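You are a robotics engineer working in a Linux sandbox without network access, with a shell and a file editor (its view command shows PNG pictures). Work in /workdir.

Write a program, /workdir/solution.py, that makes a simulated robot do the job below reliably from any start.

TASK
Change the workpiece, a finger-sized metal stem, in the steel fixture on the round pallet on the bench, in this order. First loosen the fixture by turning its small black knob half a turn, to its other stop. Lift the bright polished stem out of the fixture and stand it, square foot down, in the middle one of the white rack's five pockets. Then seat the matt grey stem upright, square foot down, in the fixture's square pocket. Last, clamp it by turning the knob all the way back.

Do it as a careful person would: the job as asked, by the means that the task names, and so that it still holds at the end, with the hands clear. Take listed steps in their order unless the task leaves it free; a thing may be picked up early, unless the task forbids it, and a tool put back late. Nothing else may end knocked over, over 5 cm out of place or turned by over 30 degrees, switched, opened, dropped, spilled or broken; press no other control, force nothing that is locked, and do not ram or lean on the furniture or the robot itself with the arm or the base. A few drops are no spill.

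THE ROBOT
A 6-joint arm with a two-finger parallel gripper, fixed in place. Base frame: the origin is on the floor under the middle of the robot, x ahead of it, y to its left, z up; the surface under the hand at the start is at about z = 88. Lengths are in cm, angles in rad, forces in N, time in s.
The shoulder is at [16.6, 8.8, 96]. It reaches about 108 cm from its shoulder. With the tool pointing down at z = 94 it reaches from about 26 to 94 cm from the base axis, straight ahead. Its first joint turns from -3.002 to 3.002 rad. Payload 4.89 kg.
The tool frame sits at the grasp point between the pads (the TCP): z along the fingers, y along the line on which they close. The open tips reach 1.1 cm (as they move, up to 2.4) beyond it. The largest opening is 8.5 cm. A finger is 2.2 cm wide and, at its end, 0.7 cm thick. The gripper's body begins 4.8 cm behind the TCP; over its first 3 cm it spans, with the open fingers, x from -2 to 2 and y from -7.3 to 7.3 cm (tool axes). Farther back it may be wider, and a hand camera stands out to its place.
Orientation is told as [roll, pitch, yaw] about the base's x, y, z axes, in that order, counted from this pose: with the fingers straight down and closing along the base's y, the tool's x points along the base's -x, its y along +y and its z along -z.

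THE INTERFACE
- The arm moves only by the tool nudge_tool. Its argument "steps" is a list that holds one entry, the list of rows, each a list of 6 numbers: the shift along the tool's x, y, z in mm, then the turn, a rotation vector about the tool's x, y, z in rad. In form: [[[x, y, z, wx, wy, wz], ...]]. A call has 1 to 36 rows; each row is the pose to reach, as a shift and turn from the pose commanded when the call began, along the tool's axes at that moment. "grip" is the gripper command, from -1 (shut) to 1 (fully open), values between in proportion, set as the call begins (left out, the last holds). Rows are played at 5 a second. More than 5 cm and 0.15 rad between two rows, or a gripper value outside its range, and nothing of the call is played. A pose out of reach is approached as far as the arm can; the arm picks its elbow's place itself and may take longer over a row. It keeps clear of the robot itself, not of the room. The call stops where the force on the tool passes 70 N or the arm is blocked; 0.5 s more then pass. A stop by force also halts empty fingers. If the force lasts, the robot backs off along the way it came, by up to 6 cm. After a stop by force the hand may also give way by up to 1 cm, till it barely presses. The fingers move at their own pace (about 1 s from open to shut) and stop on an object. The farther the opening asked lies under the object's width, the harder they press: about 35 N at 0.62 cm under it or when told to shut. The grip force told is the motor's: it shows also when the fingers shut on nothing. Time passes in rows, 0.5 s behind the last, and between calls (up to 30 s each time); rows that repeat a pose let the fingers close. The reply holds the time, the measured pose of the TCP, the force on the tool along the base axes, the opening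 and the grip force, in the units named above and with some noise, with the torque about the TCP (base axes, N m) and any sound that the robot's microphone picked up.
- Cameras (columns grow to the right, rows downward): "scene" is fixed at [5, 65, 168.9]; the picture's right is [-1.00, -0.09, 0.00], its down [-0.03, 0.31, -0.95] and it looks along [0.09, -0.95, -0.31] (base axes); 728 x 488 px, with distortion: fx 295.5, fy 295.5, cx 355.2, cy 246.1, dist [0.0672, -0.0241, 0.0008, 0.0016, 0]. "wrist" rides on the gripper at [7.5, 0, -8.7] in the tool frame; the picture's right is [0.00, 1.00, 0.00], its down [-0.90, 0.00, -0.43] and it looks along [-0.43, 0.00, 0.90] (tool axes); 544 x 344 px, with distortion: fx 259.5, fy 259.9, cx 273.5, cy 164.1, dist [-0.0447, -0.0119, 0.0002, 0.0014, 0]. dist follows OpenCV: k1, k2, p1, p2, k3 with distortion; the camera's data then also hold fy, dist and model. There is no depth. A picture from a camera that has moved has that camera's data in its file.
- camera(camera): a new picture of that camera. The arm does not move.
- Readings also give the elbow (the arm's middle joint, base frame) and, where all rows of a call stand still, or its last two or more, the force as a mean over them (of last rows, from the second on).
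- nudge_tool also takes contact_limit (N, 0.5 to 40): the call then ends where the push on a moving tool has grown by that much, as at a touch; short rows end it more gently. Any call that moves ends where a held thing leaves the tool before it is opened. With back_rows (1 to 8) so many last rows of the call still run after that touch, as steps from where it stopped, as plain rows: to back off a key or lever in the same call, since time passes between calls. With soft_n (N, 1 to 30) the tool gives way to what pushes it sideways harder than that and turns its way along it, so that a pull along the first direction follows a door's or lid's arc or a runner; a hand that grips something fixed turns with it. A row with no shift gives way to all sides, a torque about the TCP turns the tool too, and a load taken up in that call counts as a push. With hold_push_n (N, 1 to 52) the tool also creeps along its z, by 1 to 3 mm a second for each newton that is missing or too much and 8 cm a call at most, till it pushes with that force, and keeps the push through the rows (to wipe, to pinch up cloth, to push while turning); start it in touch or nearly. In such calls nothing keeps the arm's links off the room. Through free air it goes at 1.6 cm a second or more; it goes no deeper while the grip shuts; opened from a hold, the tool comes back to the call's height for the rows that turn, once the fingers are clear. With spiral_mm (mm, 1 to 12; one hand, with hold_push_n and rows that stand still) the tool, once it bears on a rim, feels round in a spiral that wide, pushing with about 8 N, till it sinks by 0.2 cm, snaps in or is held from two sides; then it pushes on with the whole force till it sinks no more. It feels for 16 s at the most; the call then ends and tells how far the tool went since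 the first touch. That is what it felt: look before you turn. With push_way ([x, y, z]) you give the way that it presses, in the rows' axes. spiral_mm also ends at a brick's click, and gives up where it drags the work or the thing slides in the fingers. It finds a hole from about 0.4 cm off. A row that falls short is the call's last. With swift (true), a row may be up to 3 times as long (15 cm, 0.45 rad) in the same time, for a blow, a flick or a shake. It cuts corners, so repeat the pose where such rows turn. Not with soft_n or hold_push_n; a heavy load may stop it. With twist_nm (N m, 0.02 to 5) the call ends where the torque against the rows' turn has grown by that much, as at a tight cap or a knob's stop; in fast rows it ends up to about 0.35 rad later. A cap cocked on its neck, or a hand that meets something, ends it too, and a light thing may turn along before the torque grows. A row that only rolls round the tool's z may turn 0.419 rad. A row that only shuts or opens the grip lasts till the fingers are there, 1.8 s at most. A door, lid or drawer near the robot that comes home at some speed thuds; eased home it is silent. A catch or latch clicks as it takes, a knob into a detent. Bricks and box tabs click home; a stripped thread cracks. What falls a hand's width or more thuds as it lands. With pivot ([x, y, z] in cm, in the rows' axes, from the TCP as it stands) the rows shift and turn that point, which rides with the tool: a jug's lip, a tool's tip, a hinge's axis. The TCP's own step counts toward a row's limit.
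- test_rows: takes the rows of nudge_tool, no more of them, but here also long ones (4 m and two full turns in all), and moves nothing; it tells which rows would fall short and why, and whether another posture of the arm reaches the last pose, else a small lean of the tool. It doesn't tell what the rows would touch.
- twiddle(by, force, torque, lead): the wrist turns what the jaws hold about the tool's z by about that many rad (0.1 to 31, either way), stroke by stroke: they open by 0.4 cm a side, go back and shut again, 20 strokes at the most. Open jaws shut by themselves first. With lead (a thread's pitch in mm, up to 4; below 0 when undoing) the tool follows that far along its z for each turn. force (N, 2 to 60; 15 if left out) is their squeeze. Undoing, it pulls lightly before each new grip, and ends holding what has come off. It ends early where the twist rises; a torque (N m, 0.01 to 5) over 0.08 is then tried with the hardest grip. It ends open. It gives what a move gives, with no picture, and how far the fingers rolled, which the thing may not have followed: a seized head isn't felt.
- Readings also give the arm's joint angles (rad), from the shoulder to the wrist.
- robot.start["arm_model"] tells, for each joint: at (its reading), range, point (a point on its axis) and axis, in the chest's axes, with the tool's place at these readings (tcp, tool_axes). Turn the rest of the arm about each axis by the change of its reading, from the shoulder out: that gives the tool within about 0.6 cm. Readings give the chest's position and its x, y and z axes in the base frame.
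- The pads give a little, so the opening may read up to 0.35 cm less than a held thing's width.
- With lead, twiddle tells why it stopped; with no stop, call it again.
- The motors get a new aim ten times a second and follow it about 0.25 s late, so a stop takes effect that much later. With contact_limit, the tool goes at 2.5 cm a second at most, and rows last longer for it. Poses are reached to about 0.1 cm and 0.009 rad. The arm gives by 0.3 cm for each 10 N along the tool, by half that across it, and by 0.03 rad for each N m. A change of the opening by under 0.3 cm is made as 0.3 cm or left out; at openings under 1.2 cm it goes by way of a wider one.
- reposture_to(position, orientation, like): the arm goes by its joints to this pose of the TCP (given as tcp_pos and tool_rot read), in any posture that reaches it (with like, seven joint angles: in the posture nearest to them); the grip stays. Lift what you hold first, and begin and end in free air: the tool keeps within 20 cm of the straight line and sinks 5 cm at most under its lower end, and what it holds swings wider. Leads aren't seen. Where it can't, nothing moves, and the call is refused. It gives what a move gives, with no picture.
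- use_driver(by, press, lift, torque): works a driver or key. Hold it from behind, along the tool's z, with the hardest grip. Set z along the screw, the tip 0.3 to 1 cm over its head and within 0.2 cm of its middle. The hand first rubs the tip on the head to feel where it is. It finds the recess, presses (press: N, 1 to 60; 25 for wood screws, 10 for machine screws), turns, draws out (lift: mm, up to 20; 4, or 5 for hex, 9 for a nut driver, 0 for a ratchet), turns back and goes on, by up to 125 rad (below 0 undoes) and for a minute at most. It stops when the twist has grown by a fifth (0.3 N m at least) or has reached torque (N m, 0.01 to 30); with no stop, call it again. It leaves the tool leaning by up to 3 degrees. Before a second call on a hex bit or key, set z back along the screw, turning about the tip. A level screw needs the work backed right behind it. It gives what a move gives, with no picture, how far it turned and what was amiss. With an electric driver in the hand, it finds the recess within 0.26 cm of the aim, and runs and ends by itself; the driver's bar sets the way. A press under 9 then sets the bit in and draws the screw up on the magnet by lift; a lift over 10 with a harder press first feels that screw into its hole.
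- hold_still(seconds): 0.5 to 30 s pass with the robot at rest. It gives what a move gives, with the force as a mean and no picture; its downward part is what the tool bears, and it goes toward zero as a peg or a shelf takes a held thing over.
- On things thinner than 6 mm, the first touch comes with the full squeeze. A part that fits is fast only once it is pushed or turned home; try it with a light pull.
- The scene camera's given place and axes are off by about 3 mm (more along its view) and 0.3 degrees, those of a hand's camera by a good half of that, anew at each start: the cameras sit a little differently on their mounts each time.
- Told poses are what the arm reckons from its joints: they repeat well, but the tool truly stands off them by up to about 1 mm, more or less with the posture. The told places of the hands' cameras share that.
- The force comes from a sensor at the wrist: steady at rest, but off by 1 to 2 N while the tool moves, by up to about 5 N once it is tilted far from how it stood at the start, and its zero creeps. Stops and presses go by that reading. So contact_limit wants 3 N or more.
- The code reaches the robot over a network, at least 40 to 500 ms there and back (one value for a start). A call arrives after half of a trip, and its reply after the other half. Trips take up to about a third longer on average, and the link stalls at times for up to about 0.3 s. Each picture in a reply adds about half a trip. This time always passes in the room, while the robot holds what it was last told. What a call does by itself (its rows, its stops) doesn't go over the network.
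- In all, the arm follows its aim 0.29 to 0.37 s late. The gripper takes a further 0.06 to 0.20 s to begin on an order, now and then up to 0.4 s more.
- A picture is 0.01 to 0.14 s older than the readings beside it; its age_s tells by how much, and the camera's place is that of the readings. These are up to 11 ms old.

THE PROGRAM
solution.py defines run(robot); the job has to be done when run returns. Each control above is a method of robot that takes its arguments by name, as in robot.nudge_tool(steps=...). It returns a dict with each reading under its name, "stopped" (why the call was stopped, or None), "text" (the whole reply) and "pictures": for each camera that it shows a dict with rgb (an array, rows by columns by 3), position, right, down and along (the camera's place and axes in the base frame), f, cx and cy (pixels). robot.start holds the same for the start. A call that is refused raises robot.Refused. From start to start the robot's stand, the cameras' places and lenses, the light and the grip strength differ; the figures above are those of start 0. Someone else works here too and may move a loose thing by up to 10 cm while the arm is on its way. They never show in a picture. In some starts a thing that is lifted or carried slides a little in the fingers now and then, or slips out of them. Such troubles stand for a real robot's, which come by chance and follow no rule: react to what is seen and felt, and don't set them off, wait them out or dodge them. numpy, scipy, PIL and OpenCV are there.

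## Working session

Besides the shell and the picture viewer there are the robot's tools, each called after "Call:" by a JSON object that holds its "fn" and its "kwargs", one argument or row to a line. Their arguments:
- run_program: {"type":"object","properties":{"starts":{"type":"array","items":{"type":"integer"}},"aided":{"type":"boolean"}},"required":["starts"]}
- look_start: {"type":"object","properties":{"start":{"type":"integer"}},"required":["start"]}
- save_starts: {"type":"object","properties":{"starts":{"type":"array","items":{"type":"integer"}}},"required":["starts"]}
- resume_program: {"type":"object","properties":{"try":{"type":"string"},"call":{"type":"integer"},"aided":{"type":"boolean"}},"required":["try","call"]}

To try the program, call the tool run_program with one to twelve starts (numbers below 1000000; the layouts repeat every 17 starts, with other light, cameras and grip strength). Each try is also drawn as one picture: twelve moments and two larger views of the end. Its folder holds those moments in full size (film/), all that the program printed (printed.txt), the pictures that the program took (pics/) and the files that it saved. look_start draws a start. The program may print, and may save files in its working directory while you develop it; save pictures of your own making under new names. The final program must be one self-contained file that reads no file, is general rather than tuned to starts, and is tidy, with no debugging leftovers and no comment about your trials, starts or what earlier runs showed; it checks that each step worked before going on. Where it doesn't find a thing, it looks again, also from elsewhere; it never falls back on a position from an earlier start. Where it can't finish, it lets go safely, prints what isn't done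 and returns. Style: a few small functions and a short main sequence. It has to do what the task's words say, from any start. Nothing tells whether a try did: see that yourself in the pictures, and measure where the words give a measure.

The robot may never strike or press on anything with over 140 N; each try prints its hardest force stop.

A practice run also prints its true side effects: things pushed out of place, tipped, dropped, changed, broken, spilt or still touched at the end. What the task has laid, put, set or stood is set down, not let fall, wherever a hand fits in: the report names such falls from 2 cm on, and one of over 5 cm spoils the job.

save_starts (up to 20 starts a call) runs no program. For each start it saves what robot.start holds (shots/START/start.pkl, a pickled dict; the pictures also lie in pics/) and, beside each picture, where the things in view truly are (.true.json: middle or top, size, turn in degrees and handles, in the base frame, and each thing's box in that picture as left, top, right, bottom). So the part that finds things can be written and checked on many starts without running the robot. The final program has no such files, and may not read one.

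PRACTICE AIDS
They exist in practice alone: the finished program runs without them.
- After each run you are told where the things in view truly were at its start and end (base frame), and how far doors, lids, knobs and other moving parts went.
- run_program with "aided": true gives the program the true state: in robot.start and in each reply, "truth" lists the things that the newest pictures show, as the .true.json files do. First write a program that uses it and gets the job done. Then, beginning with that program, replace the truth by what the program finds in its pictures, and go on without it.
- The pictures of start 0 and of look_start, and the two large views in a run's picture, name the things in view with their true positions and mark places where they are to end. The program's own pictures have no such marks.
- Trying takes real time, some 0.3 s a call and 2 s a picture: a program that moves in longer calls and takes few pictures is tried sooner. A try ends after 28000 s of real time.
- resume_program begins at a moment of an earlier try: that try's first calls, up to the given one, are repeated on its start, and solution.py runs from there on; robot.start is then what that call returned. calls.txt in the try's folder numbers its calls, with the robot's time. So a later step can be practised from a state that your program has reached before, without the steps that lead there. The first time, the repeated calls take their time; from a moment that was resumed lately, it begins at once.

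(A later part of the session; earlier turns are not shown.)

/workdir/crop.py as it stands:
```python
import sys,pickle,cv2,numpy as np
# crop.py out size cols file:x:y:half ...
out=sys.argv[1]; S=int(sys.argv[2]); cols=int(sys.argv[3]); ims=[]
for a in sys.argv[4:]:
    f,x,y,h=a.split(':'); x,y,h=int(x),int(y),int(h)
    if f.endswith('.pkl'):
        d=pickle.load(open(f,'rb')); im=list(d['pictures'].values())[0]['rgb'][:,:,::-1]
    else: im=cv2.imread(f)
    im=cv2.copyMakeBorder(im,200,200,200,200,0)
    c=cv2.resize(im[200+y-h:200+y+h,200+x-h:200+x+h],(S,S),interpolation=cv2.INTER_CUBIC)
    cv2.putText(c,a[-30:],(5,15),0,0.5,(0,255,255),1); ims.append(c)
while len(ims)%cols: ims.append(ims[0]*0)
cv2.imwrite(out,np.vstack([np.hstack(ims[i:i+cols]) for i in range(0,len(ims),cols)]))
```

View /workdir/tmp/c1.png

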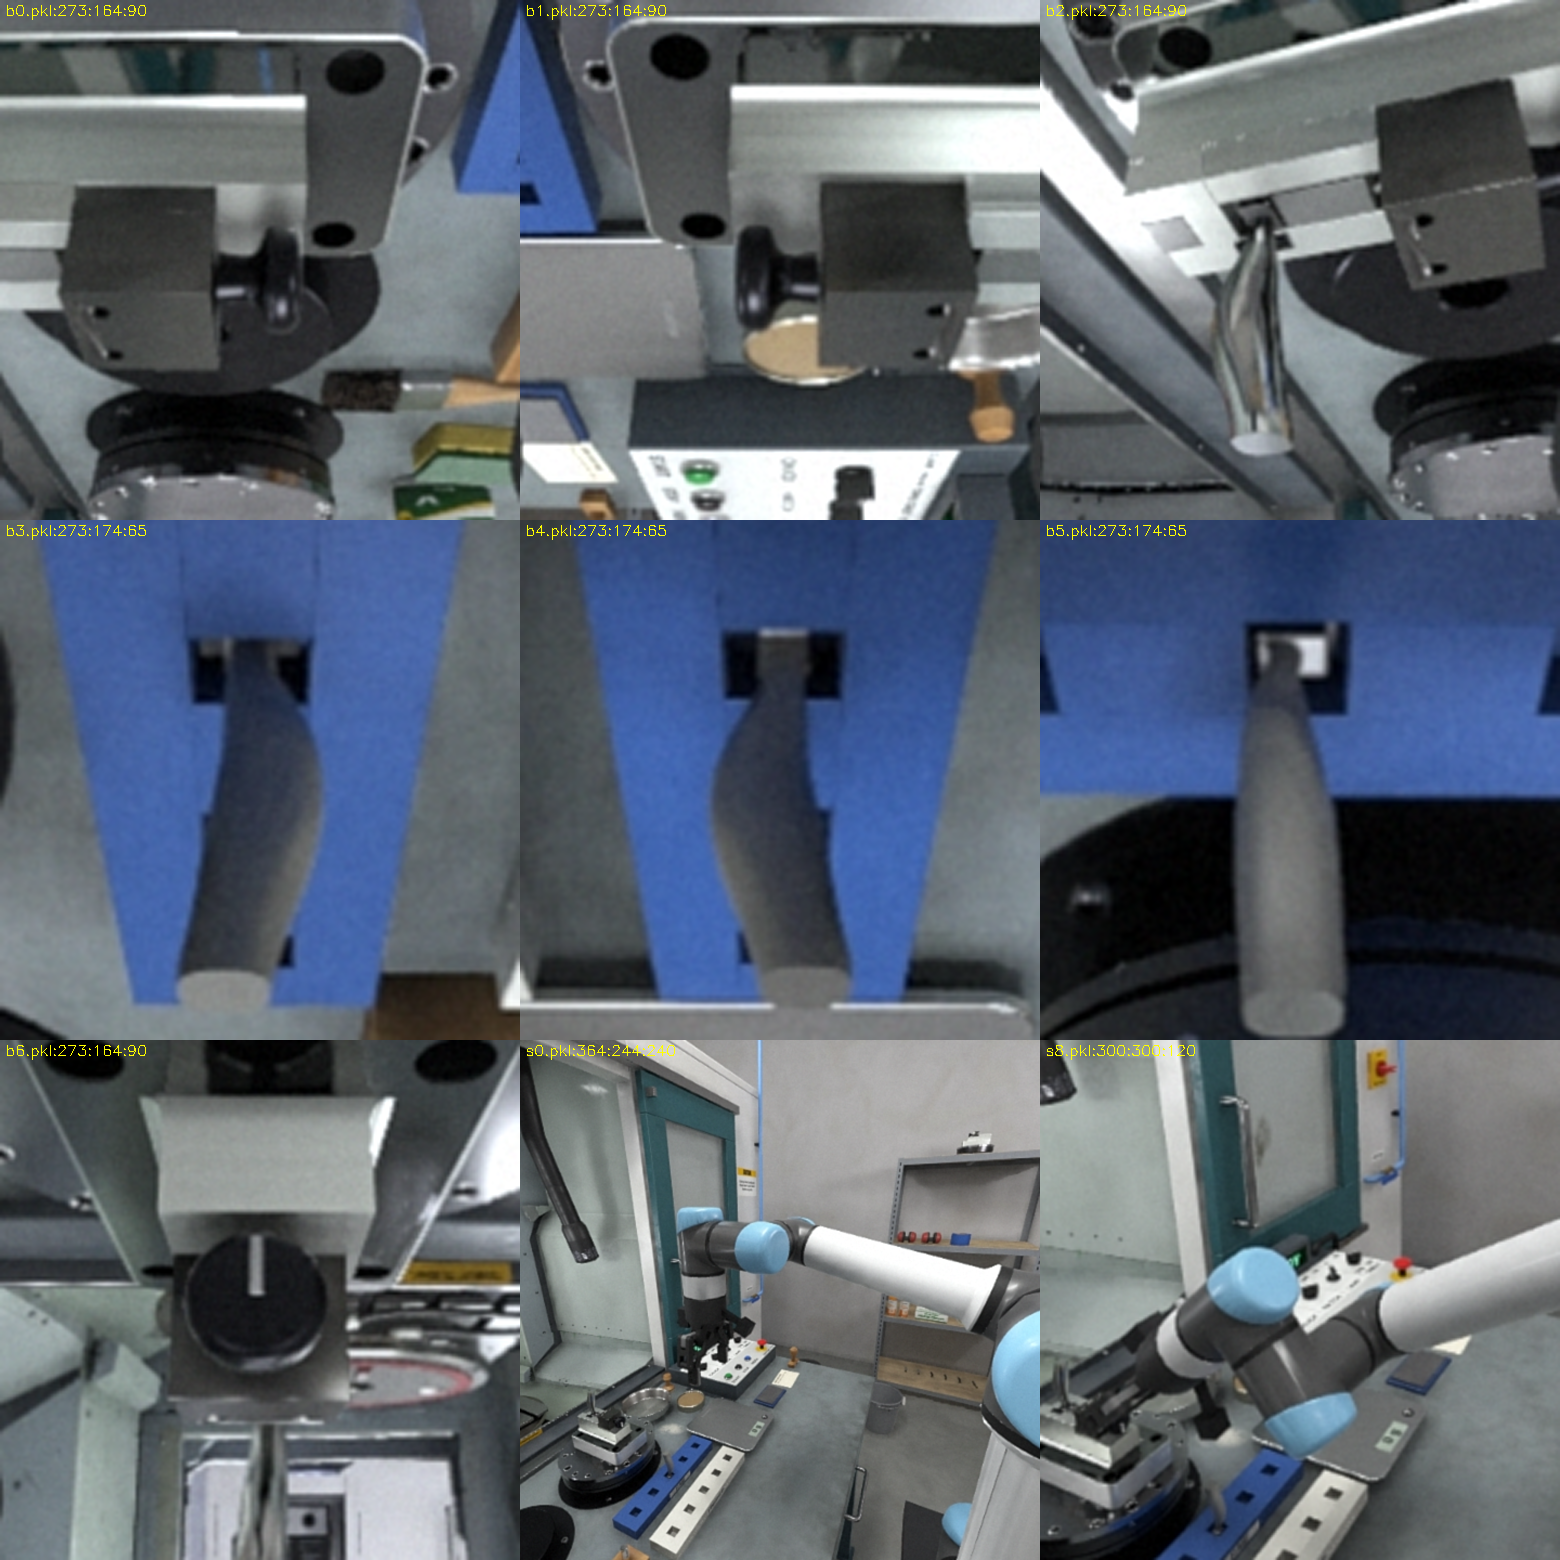

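```bash
cd /workdir; cat > geo.py <<'EOF'
import numpy as np,cv2,pickle
def load(f):
    d=pickle.load(open(f,'rb')); return d['pictures'].get('wrist') or d['pictures']['scene']
def K(p): return np.array([[p['f'],0,p['cx']],[0,p['fy'],p['cy']],[0,0,1.]])
def axes(p): return np.array([p['right'],p['down'],p['along']],float)
def ray(p,uv):
    n=cv2.undistortPoints(np.array(uv,float).reshape(-1,1,2),K(p),np.array(p['dist'],float)).reshape(-1,2)
    d=np.c_[n,np.ones(len(n))]@axes(p); return d/np.linalg.norm(d,axis=1)[:,None]
def onplane(p,uv,ax,val):
    d=ray(p,uv); c=np.array(p['position']); return c+d*((val-c[ax])/d[:,ax])[:,None]
def proj(p,X):
    X=(np.array(X,float).reshape(-1,3)-p['position'])@axes(p).T
    return cv2.projectPoints(X,np.zeros(3),np.zeros(3),K(p),np.array(p['dist'],float))[0].reshape(-1,2)
def tri(*obs):
    A=np.zeros((3,3));b=np.zeros(3)
    for p,uv in obs:
        d=ray(p,uv)[0];M=np.eye(3)-np.outer(d,d);A+=M;b+=M@p['position']
    X=np.linalg.solve(A,b); return X.round(2),[np.round(np.linalg.norm(proj(p,X)[0]-uv),1) for p,uv in obs]
def planeview(p,ax,val,r1,r2,res):
    """picture resampled on the plane coordinate[ax]=val; columns r1 (first other axis), rows r2 (descending)"""
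    a=np.arange(*r1,res); b=np.arange(r2[1],r2[0],-res); A,B=np.meshgrid(a,b)
    o=[i for i in range(3) if i!=ax]; X=np.zeros(A.shape+(3,)); X[...,ax]=val; X[...,o[0]]=A; X[...,o[1]]=B
    uv=proj(p,X).reshape(A.shape+(2,)).astype('f')
    im=cv2.remap(p['rgb'][:,:,::-1].copy(),uv[...,0],uv[...,1],cv2.INTER_CUBIC)
    for v in range(int(np.ceil(r1[0])),int(r1[1])+1):
        x=int((v-r1[0])/res); im[:,x:x+1]=(im[:,x:x+1]*0.6+np.array([0,100,100])); cv2.putText(im,str(v),(x+2,12),0,0.4,(0,255,255))
    for v in range(int(np.ceil(r2[0])),int(r2[1])+1):
        y=int((r2[1]-v)/res); im[y:y+1]=(im[y:y+1]*0.6+np.array([0,100,100])); cv2.putText(im,str(v),(2,y-2),0,0.4,(0,255,255))
    return im
EOF
python3 - <<'EOF'
from geo import *
P={n:load(f'runs/004_start2/{n}.pkl') for n in ['b0','b1','b2','b3','b4','b5','b6']}
def px(u,v,col,row,x=273,y=164,h=90,S=520): return [x-h+(u-col*S+.5)*2*h/S-.5,y-h+(v-row*S+.5)*2*h/S-.5]
b0=lambda u,v:(P['b0'],px(u,v,0,0)); b1=lambda u,v:(P['b1'],px(u,v,1,0)); b6=lambda u,v:(P['b6'],px(u,v,0,2)); b2=lambda u,v:(P['b2'],px(u,v,2,0))
print('block top front -y',tri(b0(218,275),b1(819,366),b6(168,1398)))
print('block top front +y',tri(b0(220,369),b1(822,265),b6(350,1400)))
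print('block bot front -y',tri(b0(216,187),b6(172,1255)))
print('block bot front +y',tri(b1(820,183),b6(347,1255)))
print('base top front -y',tri(b0(305,183),b6(160,1213)))
print('base top front +y',tri(b1(731,172),b6(375,1213)))
print('base bot front -y',tri(b0(305,96),b6(141,1099)))
print('base bot front +y',tri(b1(732,87),b6(393,1099)))
print('bolt a',tri(b0(355,72),b1(703,226)))
print('bolt b',tri(b0(333,235),b1(680,57)))
print('screw',tri(b0(100,313),b1(921,354)),tri(b0(113,355),b1(934,311)))
ims=[planeview(P['b0'],1,6.6,(79,87),(99,107),0.02),planeview(P['b1'],1,6.6,(79,87),(99,107),0.02),planeview(P['b6'],0,80.3,(2.6,10.6),(99,107),0.02)]
ims2=[planeview(P['b3'],1,4.9,(64.5,72.5),(89,97),0.02),planeview(P['b4'],1,4.9,(64.5,72.5),(89,97),0.02),planeview(P['b5'],0,68.5,(1,9),(89,97),0.02)]
ims=[i[:400,:400] for i in ims]; ims2=[i[:400,:400] for i in ims2]
cv2.imwrite('tmp/c1.png',np.vstack([np.hstack(ims),np.hstack(ims2)]))
EOF
```

```text
block top front -y (array([ 81.89,   4.5 , 103.91]), [np.float64(2.6), np.float64(0.7), np.float64(3.0)])
block top front +y (array([ 81.93,   8.5 , 103.88]), [np.float64(2.3), np.float64(6.7), np.float64(5.7)])
block bot front -y (array([ 82.03,   4.59, 101.03]), [np.float64(1.3), np.float64(1.4)])
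block bot front +y (array([ 81.83,   8.3 , 100.98]), [np.float64(0.8), np.float64(1.0)])
base top front -y (array([ 79.9 ,   4.59, 100.96]), [np.float64(0.6), np.float64(0.8)])
base top front +y (array([ 79.71,   8.62, 100.93]), [np.float64(1.2), np.float64(1.6)])
base bot front -y (array([79.86,  4.1 , 98.52]), [np.float64(0.4), np.float64(0.5)])
base bot front +y (array([79.69,  9.08, 98.53]), [np.float64(1.3), np.float64(1.7)])
bolt a (array([78.54,  3.39, 98.47]), [np.float64(1.9), np.float64(1.4)])
bolt b (array([78.57, 10.15, 98.5 ]), [np.float64(1.3), np.float64(1.8)])
screw (array([ 84.49,   5.43, 104.09]), [np.float64(2.3), np.float64(2.1)]) (array([ 84.5 ,   7.5 , 104.08]), [np.float64(2.6), np.float64(2.8)])
```

View /workdir/tmp/c1.png

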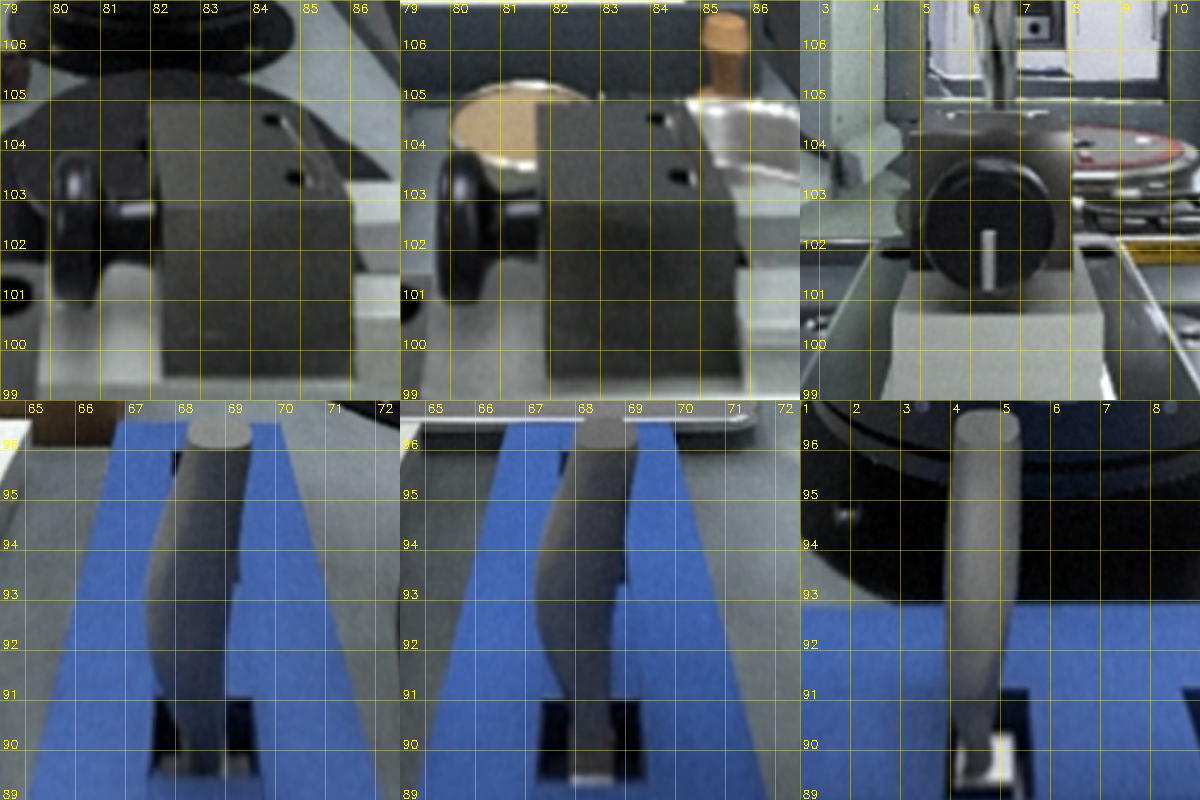

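```bash
cd /workdir; cat > lib_motion.py <<'EOF'
import numpy as np, cv2, pickle
from scipy.spatial.transform import Rotation as Rot
R0 = np.diag([-1.0, 1.0, -1.0])
X,Y,Z=np.eye(3)
def rot_of(rpy): return Rot.from_euler("xyz", rpy).as_matrix() @ R0
def rpy_of(R): return Rot.from_matrix(R @ R0).as_euler("xyz")
def about(axis, a): return Rot.from_rotvec(np.array(axis,float)*a).as_matrix()
def G(w): return float(np.clip(w/4.25-1,-1,1))
class Arm:
    def __init__(s, robot):
        s.robot=robot; s.last=robot.start; s.sync(); s.verbose=False
    def sync(s):
        s.p=np.array(s.last["tcp_pos"],float); s.R=rot_of(s.last["tool_rot"])
    def play(s,poses,**kw):
        rows=[[float(v) for v in np.r_[10*s.R.T@(p-s.p),Rot.from_matrix(s.R.T@R).as_rotvec()]] for p,R in poses]
        s.last=s.robot.nudge_tool(steps=[rows],**kw)
        s.p,s.R=poses[-1]
        l=s.last
        print("t",l["t"],"go",np.round(s.p,2),np.round(rpy_of(s.R),3),kw,"->",l["tcp_pos"],l["tool_rot"],"F",l["wrist_force"],"M",l["moment"],"w",l["gripper_width"],l["grasp_force"],l["stopped"])
        extra=[x for x in l["text"].split("\n") if x.split(":")[0] not in ("t","tcp_pos","tool_rot","wrist_force","moment","gripper_width","grasp_force","joint angles","elbow","chest position","chest axes","joints allow a turn about the tool's z of")]
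        if extra: print("    ",extra)
        if l["stopped"] or np.linalg.norm(s.p-l["tcp_pos"])>0.4: s.sync()
        return l
    def go(s,p,R=None,step=4.0,turn=0.13,hold=1,**kw):
        R=s.R if R is None else R; p=np.array(p,float)
        w=Rot.from_matrix(s.R.T@R).as_rotvec()
        n=int(max(1,np.ceil(np.linalg.norm(p-s.p)/step),np.ceil(np.linalg.norm(w)/turn)))
        poses=[(s.p+(p-s.p)*i/n,s.R@about(w,i/n)) for i in range(1,n+1)]
        poses+=[poses[-1]]*hold
        while poses:
            l=s.play(poses[:36],**kw); poses=poses[36:]
            if l["stopped"]: break
        return l
    def swing(s,c,axis,ang,turn=0.08,hold=1,**kw):
        n=int(np.ceil(abs(ang)/turn))
        poses=[(c+about(axis,ang*i/n)@(s.p-c),about(axis,ang*i/n)@s.R) for i in range(1,n+1)]
        return s.play(poses+[poses[-1]]*hold,**kw)
    def grip(s,w): return s.play([(s.p,s.R)]*3,grip=G(w))
    def snap(s,name,cam="wrist"):
        r=s.robot.camera(camera=cam)
        pickle.dump(r,open(f"{name}.pkl","wb"))
        return r
def truth(r): return {t["name"]:t for t in r["truth"]}
EOF
cat lib_motion.py > solution.py; cat >> solution.py <<'EOF'
def knob(a,c,sgn,tag):
    a.go([a.p[0],a.p[1],max(a.p[2],114)])
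    a.go(c+[0,0,11],R0,grip=G(3.5))
    a.go(c+[0,0,1.9],step=1,contact_limit=5)
    th=0.36
    a.swing(c,X,sgn*th)
    for k in range(5):
        a.grip(2.0)
        ang=rpy_of(a.R)[0]
        l=a.swing(c,X,-sgn*th-ang,turn=0.05,twist_nm=0.3)
        a.grip(3.5)
        print("KNOB",truth(a.snap(f"k{tag}{k}")).get("fixture knob",{}).get("now"))
        if l["stopped"]: break
        a.swing(c,X,sgn*th-rpy_of(a.R)[0])
    a.swing(c,X,-rpy_of(a.R)[0])
    a.go(c+[0,0,11],R0)
def run(robot):
    a=Arm(robot)
    T=truth(robot.start)
    y=T["finished rack third pocket"]["top"][1]
    a.go([55,y,122],R0)
    c=np.array([80.4,y+1.6,102.6])
    knob(a,c,1,"a")
    Rt=about(Y,-0.26)@R0
    a.go([85,y+1.7,114],Rt,grip=G(3.5)); a.snap("c0")
    a.go([89.0,y+1.7,113]); a.snap("c1")
    a.go([89.0,y+1.7,107.3],step=1,contact_limit=5); a.snap("c2")
    a.grip(0); a.snap("c3")
    a.go([89.0,y+1.7,110],step=0.5,contact_limit=10); a.snap("c4")
    a.go([89.0,y+1.7,113]); a.snap("c5")
    a.go([86.0,y+5.7,113]); a.snap("c6")
    a.go([58.5,y+0.1,113]); a.snap("c7")
    a.go([58.5,y+0.1,98]); a.snap("c8")
    a.go([58.5,y+0.1,94.5],step=0.2,contact_limit=5); a.snap("c9")
    print(truth(a.last))
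    a.grip(3.5)
    a.go([58.5,y+0.1,104]); print(truth(a.snap("d0")))
    a.go([68.5,y-0.1,104]); a.snap("d1")
    a.go([68.5,y-0.1,95.1],step=1,contact_limit=5); a.snap("d2")
    a.grip(0); a.snap("d3")
    a.go([68.5,y-0.1,98],step=0.5,contact_limit=10); a.snap("d4")
    a.go([68.5,y-0.1,113]); a.snap("d5")
    a.go([88.9,y+1.5,113]); a.snap("d6")
    a.go([88.9,y+1.5,110]); a.snap("d7")
    a.go([88.9,y+1.5,106.7],step=0.2,contact_limit=5); a.snap("d8")
    a.grip(3.5)
    a.go([88.9,y+1.5,113]); print(truth(a.snap("d9")))
    knob(a,c,-1,"b")
EOF
```

```text
(no output)
```

Call:
{"fn": "run_program", "kwargs": {
  "starts": [2],
  "aided": true
}}

```text
start 2: the program ran to its end; ended at 167 s after 103 calls; force stops 0; side effects: none; picture: runs/005_start2/film.png
truly, at the start (base frame, cm): fixture knob middle [80.7, 6.6, 102.6], turned to -0.0 degrees (shut 0.0, open 180.0); bright stem middle [89.2, 6.7, 104.9], turned 90.0 degrees; finished rack third pocket top [58.5, 5.0, 88.8], turned -90.0 degrees; matt stem middle [68.4, 4.9, 92.6], turned -90.0 degrees; fixture pocket top [89.0, 6.6, 101.0], turned 90.0 degrees
truly, at the end (base frame, cm): fixture knob middle [80.7, 6.6, 102.6], turned to 2.7 degrees (shut 0.0, open 180.0); bright stem middle [62.4, 4.9, 91.0], turned 93.0 degrees; finished rack third pocket top [58.5, 5.0, 88.8], turned -90.0 degrees; matt stem middle [79.6, -13.9, 88.8], turned 150.0 degrees; fixture pocket top [89.0, 6.6, 101.0], turned 90.0 degrees; fixture jaw middle [87.2, 6.6, 101.7], slid to 0.0 (shut 0.0, open 0.5); fixture pallet middle [85.0, 7.0, 96.6], turned 90.0 degrees; raw rack middle [68.5, 5.2, 89.2], turned -90.0 degrees; finished rack middle [58.5, 5.0, 89.2], turned -90.0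 degrees; gauge pin middle [62.0, 23.0, 91.8], turned -90.0 degrees; steel parts dish middle [93.0, -12.5, 90.1], turned -90.0 degrees; gauge pin middle [62.0, 27.0, 91.8], turned -90.0 degrees; oil pad tin middle [83.0, -21.6, 89.1], turned -90.0 degrees; pin holder middle [62.0, 29.0, 89.4], turned -90.0 degrees; digital scale middle [65.3, -18.0, 88.9], turned -90.0 degrees; oil dauber middle [95.0, -24.2, 91.4], turned -90.0 degrees
truly, parts that move: fixture knob turns from 0 (shut) to 180 (open) degrees: -0 at the start, -0 to 178.1 on the way, 2.7 at the end; digital scale tare button slides from 0 (shut) to 2 (open) mm: -0 at the start, -0 to -0 on the way, -0 at the end; fixture jaw slides from 0 (shut) to 5 (open) mm: 0.5 at the start, 0 to 5.2 on the way, 0 at the end; start button slides from 0 (shut) to 4 (open) mm: -0 at the start, -0 to -0 on the way, -0 at the end; chuck switch turns from 0 (shut) to 90 (open) degrees: 0 at the start, 0 to 0 on the way, 0 at the end; right bench drawer slides from 0 (shut) to 360 (open) mm: 0 at the start, 0 to 0 on the way, 0 at the end
{'twist_nm': 0.3} -> [80.41, 5.9, 104.42] [0.358, -0.005, 0.004] F [-1.3, -3.1, 1.4] M [-0.12, -0.21, 0.16] w 2.69 19.7 None
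t 144.7 go [ 80.4    5.93 104.38] [0.36 0.   0.  ] {'grip': -0.17647058823529416} -> [80.41, 5.9, 104.42] [0.358, -0.005, 0.004] F [-0.8, 0.2, -0.3] M [0.03, -0.09, -0.05] w 3.56 0.1 None
     ['mean force: [-0.95, -0.13, -0.25]']
KNOB 55.1
t 147.5 go [ 80.4    7.27 104.38] [-0.36  0.    0.  ] {} -> [80.45, 7.26, 104.41] [-0.358, 0.001, 0.004] F [0.9, 0.1, 0.8] M [0.05, 0.11, -0.02] w 3.56 0.1 None
t 149.8 go [ 80.4    7.27 104.38] [-0.36  0.    0.  ] {'grip': -0.5294117647058824} -> [80.45, 7.27, 104.4] [-0.358, 0.001, 0.004] F [0.9, -0.2, 1.0] M [0.06, 0.11, -0.01] w 2.69 19.9 None
     ['mean force: [0.75, 0.06, 0.87]']
t 153.6 go [ 80.4    5.93 104.38] [0.36 0.   0.  ] {'twist_nm': 0.3} -> [80.44, 5.9, 104.41] [0.356, -0.003, 0.003] F [-0.5, -3.1, -0.5] M [-0.17, -0.05, -0.04] w 2.69 19.8 None
t 155.1 go [ 80.4    5.93 104.38] [0.36 0.   0.  ] {'grip': -0.17647058823529416} -> [80.44, 5.9, 104.41] [0.365, 0.0, 0.004] F [-1.3, 0.8, -0.3] M [-0.06, -0.16, -0.06] w 3.56 0.1 None
     ['mean force: [-1.09, -0.1, -0.62]']
KNOB 14.1
t 157.9 go [ 80.4    7.27 104.38] [-0.36  0.    0.  ] {} -> [80.42, 7.31, 104.37] [-0.356, -0.003, 0.003] F [0.8, -0.2, 0.8] M [0.07, 0.09, -0.01] w 3.56 0.1 None
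t 160.1 go [ 80.4    7.27 104.38] [-0.36  0.    0.  ] {'grip': -0.5294117647058824} -> [80.42, 7.26, 104.39] [-0.358, -0.003, 0.003] F [1.0, -0.2, 0.8] M [0.12, 0.1, -0.03] w 2.69 19.5 None
     ['mean force: [0.92, -0.43, 0.87]']
t 162.2 go [ 80.4    5.93 104.38] [0.36 0.   0.  ] {'twist_nm': 0.3} -> [80.43, 6.77, 104.54] [-0.095, -0.011, 0.005] F [-0.1, -1.6, 0.6] M [-0.04, 0.05, 0.03] w 2.69 19.4 stopped in row 8: the torque grew by the amount asked; the commanded pose is now the measured one
     ['stopped in row 8: the torque grew by the amount asked; the commanded pose is now the measured one']
t 163.8 go [ 80.43   6.77 104.54] [-0.095 -0.011  0.005] {'grip': -0.17647058823529416} -> [80.43, 6.77, 104.54] [-0.095, -0.011, 0.005] F [0.2, 0.3, 0.1] M [-0.04, 0.07, 0.02] w 3.56 0.1 None
     ['mean force: [0.03, -0.07, 0.15]']
KNOB 2.7
t 165.2 go [ 80.43   6.59 104.55] [ 0.    -0.011  0.004] {} -> [80.45, 6.58, 104.57] [0.0, -0.007, 0.003] F [-0.1, -0.2, 0.5] M [0.04, 0.02, 0.03] w 3.56 0.0 None
t 166.7 go [ 80.4   6.6 113.6] [-0.  0. -0.] {} -> [80.47, 6.6, 113.57] [0.003, 0.003, 0.004] F [-0.5, -0.2, 0.3] M [0.07, -0.06, 0.0] w 3.56 0.1 None
```

```bash
cd /workdir/runs/005_start2; grep -v "mean force" printed.txt | cut -c1-230 | sed -n '5,9p;22,58p'; grep KNOB printed.txt | tr '\n' ' '; python3 ../../crop.py ../../tmp/c1.png 400 4 $(for n in c1 c3 c4 c5 c6 c8 c9 d0 d3 d5 d7 d8; do echo $n.pkl:273:184:110; done)
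```

```text
t 12.3 go [ 80.4    5.93 104.38] [0.36 0.   0.  ] {} -> [80.42, 5.92, 104.42] [0.36, -0.003, 0.0] F [-1.3, 0.0, -0.7] M [0.07, -0.17, -0.04] w 3.47 0.1 None
t 14.7 go [ 80.4    5.93 104.38] [0.36 0.   0.  ] {'grip': -0.5294117647058824} -> [80.42, 5.89, 104.41] [0.36, -0.003, 0.0] F [-1.1, 0.6, -0.1] M [-0.05, -0.15, 0.03] w 2.69 19.5 None
t 18.6 go [ 80.4    7.27 104.38] [-0.36  0.    0.  ] {'twist_nm': 0.3} -> [80.4, 7.26, 104.41] [-0.356, -0.005, -0.002] F [1.3, 0.6, 0.8] M [0.13, 0.14, -0.03] w 2.69 19.5 None
t 20.0 go [ 80.4    7.27 104.38] [-0.36  0.    0.  ] {'grip': -0.17647058823529416} -> [80.41, 7.27, 104.4] [-0.359, 0.003, -0.002] F [1.4, -0.1, 0.5] M [0.05, 0.15, -0.03] w 3.56 0.0 None
KNOB 40.9
t 49.5 go [ 80.4    7.27 104.38] [-0.36  0.    0.  ] {'twist_nm': 0.3} -> [80.4, 7.26, 104.42] [-0.354, -0.002, -0.004] F [0.5, 0.9, 0.8] M [0.06, 0.03, 0.04] w 2.69 19.2 None
t 50.9 go [ 80.4    7.27 104.38] [-0.36  0.    0.  ] {'grip': -0.17647058823529416} -> [80.4, 7.27, 104.42] [-0.361, -0.005, -0.004] F [0.6, 0.5, 0.9] M [0.01, 0.05, 0.02] w 3.56 0.1 None
KNOB 163.0
t 53.9 go [ 80.4    5.93 104.38] [0.36 0.   0.  ] {} -> [80.41, 5.93, 104.42] [0.361, 0.0, -0.002] F [-0.7, 0.3, -0.3] M [-0.01, -0.08, -0.01] w 3.56 0.0 None
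t 55.6 go [ 80.4    5.93 104.38] [0.36 0.   0.  ] {'grip': -0.5294117647058824} -> [80.41, 5.91, 104.42] [0.359, 0.0, -0.002] F [-0.9, 0.5, -0.3] M [-0.07, -0.1, -0.04] w 2.69 19.7 None
t 57.9 go [ 80.4    7.27 104.38] [-0.36  0.    0.  ] {'twist_nm': 0.3} -> [80.4, 6.51, 104.53] [0.025, -0.003, 0.0] F [0.3, 0.8, 0.1] M [0.03, -0.05, -0.05] w 2.69 19.2 stopped in row 9: the torque grew by the amount asked; the co
     ['stopped in row 9: the torque grew by the amount asked; the commanded pose is now the measured one']
t 59.4 go [ 80.4    6.51 104.53] [ 0.025 -0.003  0.   ] {'grip': -0.17647058823529416} -> [80.4, 6.5, 104.53] [0.025, -0.003, 0.0] F [-0.3, -0.1, 0.5] M [0.04, -0.05, 0.0] w 3.56 0.0 None
KNOB 178.1
t 60.5 go [ 80.4    6.56 104.53] [-0.    -0.003  0.   ] {} -> [80.37, 6.62, 104.52] [0.005, -0.002, 0.0] F [0.6, 0.0, -0.1] M [0.03, 0.07, 0.01] w 3.56 0.0 None
t 62.0 go [ 80.4   6.6 113.6] [-0.  0. -0.] {} -> [80.36, 6.62, 113.61] [0.005, -0.002, 0.0] F [0.3, -0.2, -0.3] M [0.04, 0.03, 0.0] w 3.56 0.0 None
t 63.4 go [ 85.    6.7 114. ] [ 0.   -0.26  0.  ] {'grip': -0.17647058823529416} -> [84.98, 6.76, 114.0] [0.002, -0.256, 0.0] F [0.1, 0.7, 0.2] M [-0.1, 0.02, 0.0] w 3.56 0.0 None
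t 64.9 go [ 89.    6.7 113. ] [ 0.   -0.26  0.  ] {} -> [88.96, 6.73, 112.96] [0.002, -0.256, 0.0] F [0.2, 0.8, -0.1] M [-0.08, 0.01, 0.0] w 3.56 0.0 None
t 68.2 go [ 89.    6.7 107.3] [ 0.   -0.26  0.  ] {'contact_limit': 5} -> [88.98, 6.69, 107.3] [0.002, -0.258, 0.0] F [-0.1, 0.8, 0.2] M [-0.1, 0.01, 0.01] w 3.56 0.0 None
t 69.9 go [ 89.    6.7 107.3] [ 0.   -0.26  0.  ] {'grip': -1.0} -> [88.99, 6.88, 107.29] [0.01, -0.259, 0.0] F [0.4, 3.8, 0.1] M [0.18, 0.04, 0.05] w 1.29 19.5 None
t 72.0 go [ 89.    6.7 110. ] [ 0.   -0.26  0.  ] {'contact_limit': 10} -> [88.94, 6.76, 109.98] [0.002, -0.258, 0.0] F [-0.3, 0.3, -1.2] M [-0.02, -0.06, 0.02] w 1.29 20.2 None
t 73.2 go [ 89.    6.7 113. ] [ 0.   -0.26  0.  ] {} -> [88.96, 6.75, 113.0] [0.002, -0.256, 0.0] F [-0.1, 0.7, -1.4] M [-0.07, -0.04, -0.01] w 1.29 20.0 None
t 74.6 go [ 86.   10.7 113. ] [ 0.   -0.26  0.  ] {} -> [85.94, 10.73, 112.98] [0.002, -0.258, 0.0] F [0.8, 0.3, -0.4] M [0.0, 0.1, 0.0] w 1.29 19.8 None
t 77.1 go [ 58.5   5.1 113. ] [ 0.   -0.26  0.  ] {} -> [58.43, 5.1, 112.95] [0.002, -0.257, 0.0] F [0.8, 0.9, -0.8] M [-0.1, 0.12, 0.0] w 1.29 19.3 None
t 78.9 go [58.5  5.1 98. ] [ 0.   -0.26  0.  ] {} -> [58.4, 5.14, 97.96] [0.002, -0.258, 0.0] F [0.0, 0.3, -0.2] M [-0.02, 0.01, 0.04] w 1.29 19.5 None
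t 81.6 go [58.5  5.1 94.5] [ 0.   -0.26  0.  ] {'contact_limit': 5} -> [58.39, 5.15, 96.56] [0.002, -0.258, 0.0] F [0.2, 0.8, 1.1] M [-0.05, 0.02, -0.01] w 1.29 19.5 stopped in row 10: the force on the tool changed by as much as w
     ["stopped in row 10: the force on the tool changed by as much as was asked; the commanded pose now lies on the row's line, as far along as the tool got"]
{'fixture knob': {'name': 'fixture knob', 'centre': [80.7, 6.6, 102.6], 'handles': [[80.4, 6.6, 102.6]], 'moves': 'turns', 'axis': [-1.0, 0.0, 0.0], 'pivot': [81.0, 6.6, 102.6], 'now': 178.1, 'shut_open': [0.0, 180.0]}, 'bright st
t 83.3 go [58.39  5.15 96.56] [ 0.002 -0.258  0.   ] {'grip': -0.17647058823529416} -> [58.39, 5.15, 96.56] [0.002, -0.258, 0.0] F [0.1, 0.7, 0.4] M [-0.06, 0.03, 0.0] w 3.56 0.6 None
t 84.6 go [ 58.5   5.1 104. ] [ 0.002 -0.258  0.   ] {} -> [58.53, 5.09, 103.99] [0.002, -0.258, 0.0] F [0.0, 0.3, -1.1] M [0.0, -0.03, 0.01] w 3.56 0.0 None
{'fixture knob': {'name': 'fixture knob', 'centre': [80.7, 6.6, 102.6], 'handles': [[80.4, 6.6, 102.6]], 'moves': 'turns', 'axis': [-1.0, 0.0, 0.0], 'pivot': [81.0, 6.6, 102.6], 'now': 178.1, 'shut_open': [0.0, 180.0]}, 'bright st
t 86.3 go [ 68.5   4.9 104. ] [ 0.002 -0.258  0.   ] {} -> [68.55, 4.93, 103.98] [0.002, -0.257, 0.0] F [0.0, 0.1, -0.5] M [0.01, -0.02, 0.03] w 3.56 0.0 None
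t 90.9 go [68.5  4.9 95.1] [ 0.002 -0.258  0.   ] {'contact_limit': 5} -> [68.58, 4.87, 95.06] [0.002, -0.258, 0.0] F [0.1, 0.7, 0.2] M [-0.05, 0.05, 0.04] w 3.56 0.2 None
t 92.8 go [68.5  4.9 95.1] [ 0.002 -0.258  0.   ] {'grip': -1.0} -> [68.58, 4.84, 95.06] [-0.002, -0.258, 0.0] F [0.1, -0.5, 0.2] M [-0.21, 0.05, 0.03] w 1.29 19.6 None
t 95.0 go [68.5  4.9 98. ] [ 0.002 -0.258  0.   ] {'contact_limit': 10} -> [68.59, 4.83, 97.95] [0.002, -0.258, 0.0] F [0.1, 0.6, -1.2] M [-0.07, -0.01, 0.0] w 1.29 19.7 None
t 96.7 go [ 68.5   4.9 113. ] [ 0.002 -0.258  0.   ] {} -> [68.54, 4.87, 113.01] [0.002, -0.258, 0.0] F [0.0, 0.7, -1.0] M [-0.08, -0.01, -0.01] w 1.29 19.8 None
t 99.1 go [ 88.9   6.5 113. ] [ 0.002 -0.258  0.   ] {} -> [88.91, 6.45, 112.96] [0.002, -0.258, 0.0] F [-0.3, 0.6, -1.0] M [-0.07, -0.06, 0.03] w 1.29 19.7 None
t 100.2 go [ 88.9   6.5 110. ] [ 0.002 -0.258  0.   ] {} -> [88.93, 6.46, 110.02] [0.002, -0.258, 0.0] F [0.3, 0.4, -0.8] M [-0.04, 0.03, 0.04] w 1.29 19.8 None
t 102.9 go [ 88.9   6.5 106.7] [ 0.002 -0.258  0.   ] {'contact_limit': 5} -> [88.92, 6.46, 108.64] [0.002, -0.258, 0.0] F [0.5, 0.2, 1.3] M [-0.02, 0.11, 0.02] w 1.29 19.7 stopped in row 10: the force on the tool changed by as mu
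     ["stopped in row 10: the force on the tool changed by as much as was asked; the commanded pose now lies on the row's line, as far along as the tool got"]
t 104.7 go [ 88.92   6.46 108.64] [ 0.002 -0.258  0.   ] {'grip': -0.17647058823529416} -> [88.92, 6.46, 108.63] [0.002, -0.258, 0.0] F [0.5, 0.4, 0.9] M [-0.04, 0.11, 0.03] w 3.56 0.0 None
t 106.0 go [ 88.9   6.5 113. ] [ 0.002 -0.258  0.   ] {} -> [88.89, 6.56, 113.02] [0.002, -0.258, 0.0] F [1.0, 0.7, -0.5] M [-0.07, 0.13, -0.02] w 3.56 0.0 None
KNOB 40.9 KNOB 81.9 KNOB 122.6 KNOB 163.0 KNOB 178.1 KNOB 137.0 KNOB 96.1 KNOB 55.1 KNOB 14.1 KNOB 2.7 
```

View /workdir/tmp/c1.png

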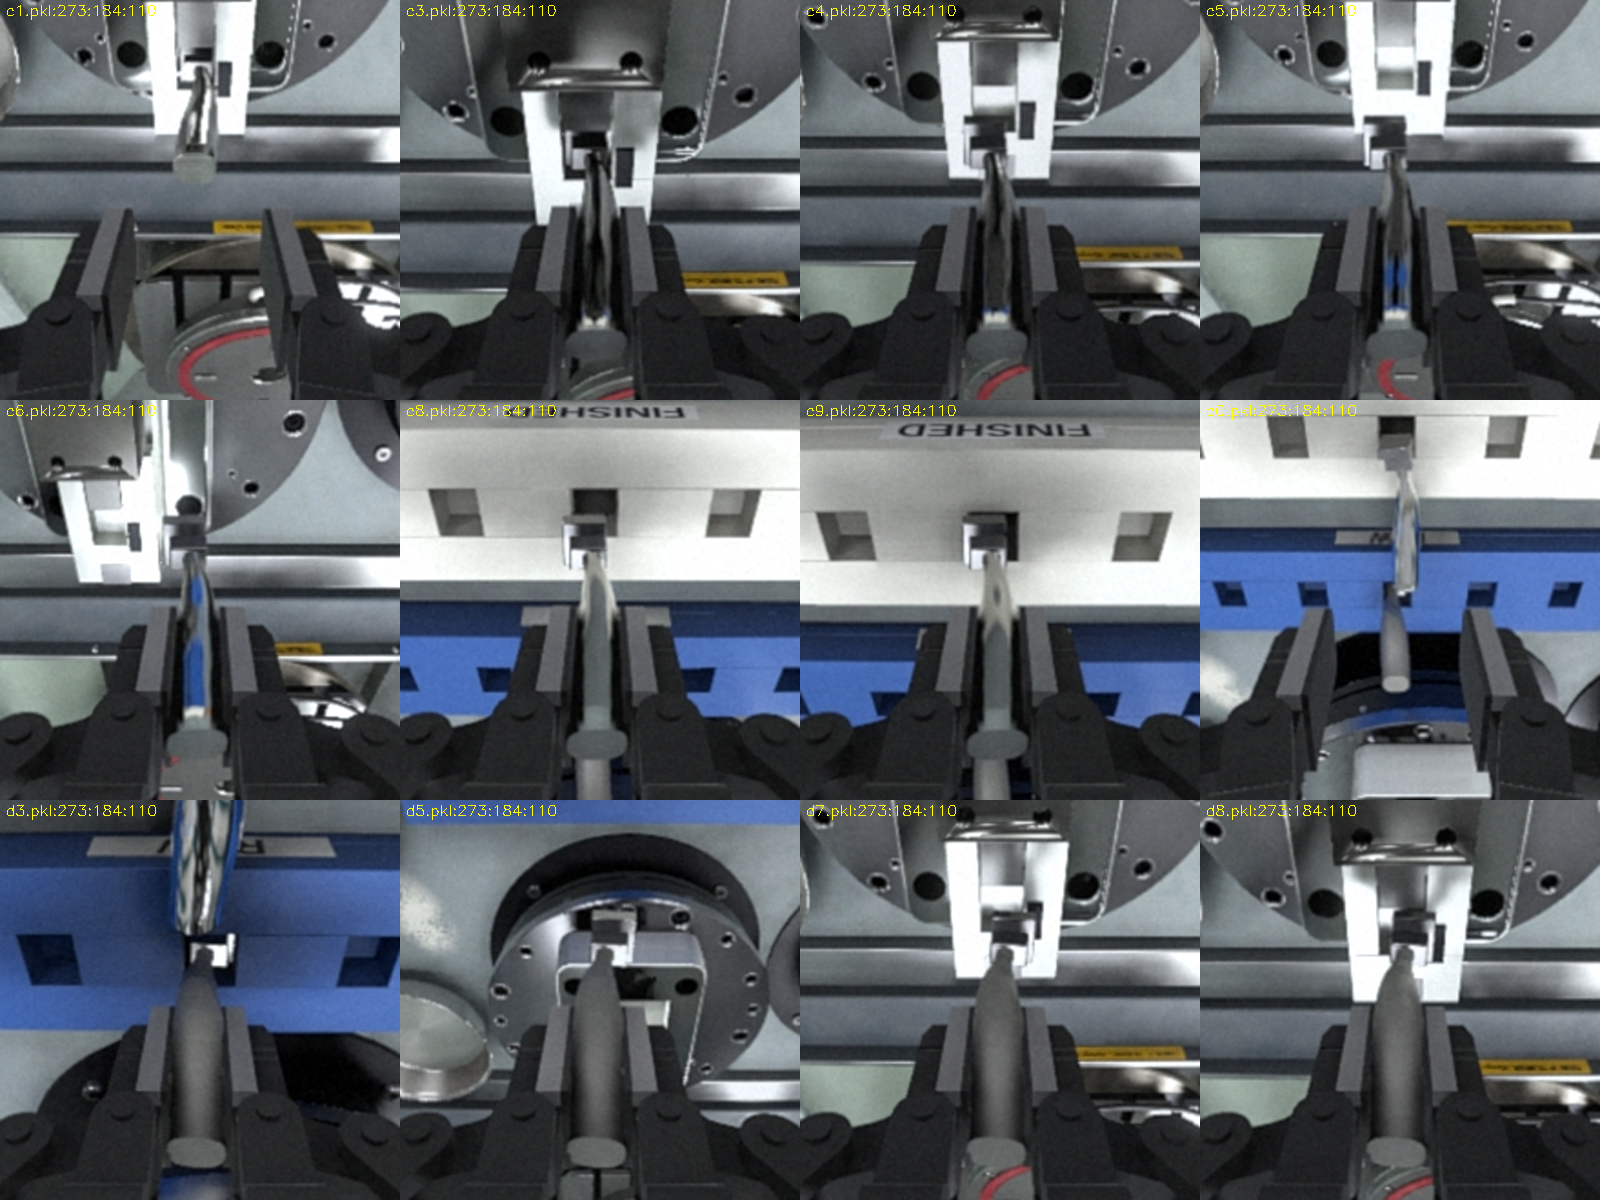

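```bash
cd /workdir/runs/005_start2; python3 ../../crop.py ../../tmp/c1.png 400 4 c8.pkl:268:155:28 c9.pkl:268:155:28 d5.pkl:278:150:28 d7.pkl:278:150:28 c6.pkl:222:140:36 c5.pkl:273:110:36 d6.pkl:273:110:36 d0.pkl:273:100:28; python3 - <<'EOF'
import pickle
for n in ['c9','d8','d9']:
    for t in pickle.load(open(n+'.pkl','rb'))['truth']:
        if 'stem' in t['name'] or 'jaw' in t['name'] or 'rack' in t['name'] or 'pallet' in t['name']: print(n,{k:v for k,v in t.items() if k!='box'})
EOF
```

```text
c9 {'name': 'bright stem', 'centre': [58.6, 5.0, 94.2], 'size': [1.6, 2.1, 7.7], 'yaw': 89.0, 'tilt': 4, 'foot_top_z': [90.3, 98.1]}
c9 {'name': 'finished rack third pocket', 'top': [58.5, 5.0, 88.8], 'size': [1.7, 2.1], 'yaw': -90.0}
c9 {'name': 'matt stem', 'centre': [68.4, 4.9, 92.6], 'size': [1.6, 2.1, 7.7], 'yaw': -90.0, 'tilt': 0, 'foot_top_z': [88.8, 96.5]}
c9 {'name': 'finished rack', 'centre': [58.5, 5.0, 89.2], 'size': [26.0, 6.5, 2.4], 'yaw': -90.0, 'tilt': 0, 'foot_top_z': [88.0, 90.4]}
c9 {'name': 'raw rack', 'centre': [68.5, 5.0, 89.2], 'size': [26.0, 6.5, 2.4], 'yaw': -90.0, 'tilt': 0, 'foot_top_z': [88.0, 90.4]}
c9 {'name': 'fixture pallet', 'centre': [85.0, 7.0, 96.6], 'size': [21.0, 21.0, 15.2], 'yaw': 90.0, 'tilt': 0, 'foot_top_z': [89.0, 104.2]}
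d8 {'name': 'bright stem', 'centre': [62.4, 4.9, 91.0], 'size': [1.6, 2.1, 7.7], 'yaw': 93.0, 'tilt': 91, 'foot_top_z': [89.7, 92.4]}
d8 {'name': 'finished rack third pocket', 'top': [58.5, 5.0, 88.8], 'size': [1.7, 2.1], 'yaw': -90.0}
d8 {'name': 'matt stem', 'centre': [88.8, 6.7, 106.3], 'size': [1.6, 2.1, 7.7], 'yaw': -91.0, 'tilt': 4, 'foot_top_z': [102.4, 110.1]}
d8 {'name': 'fixture jaw', 'centre': [86.7, 6.6, 101.7], 'moves': 'slides', 'axis': [-1.0, 0.0, 0.0], 'now': 0.52, 'shut_open': [0.0, 0.5]}
d8 {'name': 'fixture pallet', 'centre': [85.0, 7.0, 96.6], 'size': [21.0, 21.0, 15.2], 'yaw': 90.0, 'tilt': 0, 'foot_top_z': [89.0, 104.2]}
d8 {'name': 'raw rack', 'centre': [68.5, 5.2, 89.2], 'size': [26.0, 6.5, 2.4], 'yaw': -90.0, 'tilt': 0, 'foot_top_z': [88.0, 90.4]}
d8 {'name': 'finished rack', 'centre': [58.5, 5.0, 89.2], 'size': [26.0, 6.5, 2.4], 'yaw': -90.0, 'tilt': 0, 'foot_top_z': [88.0, 90.4]}
d9 {'name': 'bright stem', 'centre': [62.4, 4.9, 91.0], 'size': [1.6, 2.1, 7.7], 'yaw': 93.0, 'tilt': 91, 'foot_top_z': [89.7, 92.4]}
d9 {'name': 'finished rack third pocket', 'top': [58.5, 5.0, 88.8], 'size': [1.7, 2.1], 'yaw': -90.0}
d9 {'name': 'matt stem', 'centre': [83.6, -17.0, 90.6], 'size': [1.6, 2.1, 7.7], 'yaw': 116.0, 'tilt': 67, 'foot_top_z': [88.1, 93.1]}
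d9 {'name': 'fixture jaw', 'centre': [86.7, 6.6, 101.7], 'moves': 'slides', 'axis': [-1.0, 0.0, 0.0], 'now': 0.52, 'shut_open': [0.0, 0.5]}
d9 {'name': 'fixture pallet', 'centre': [85.0, 7.0, 96.6], 'size': [21.0, 21.0, 15.2], 'yaw': 90.0, 'tilt': 0, 'foot_top_z': [89.0, 104.2]}
d9 {'name': 'raw rack', 'centre': [68.5, 5.2, 89.2], 'size': [26.0, 6.5, 2.4], 'yaw': -90.0, 'tilt': 0, 'foot_top_z': [88.0, 90.4]}
d9 {'name': 'finished rack', 'centre': [58.5, 5.0, 89.2], 'size': [26.0, 6.5, 2.4], 'yaw': -90.0, 'tilt': 0, 'foot_top_z': [88.0, 90.4]}
```

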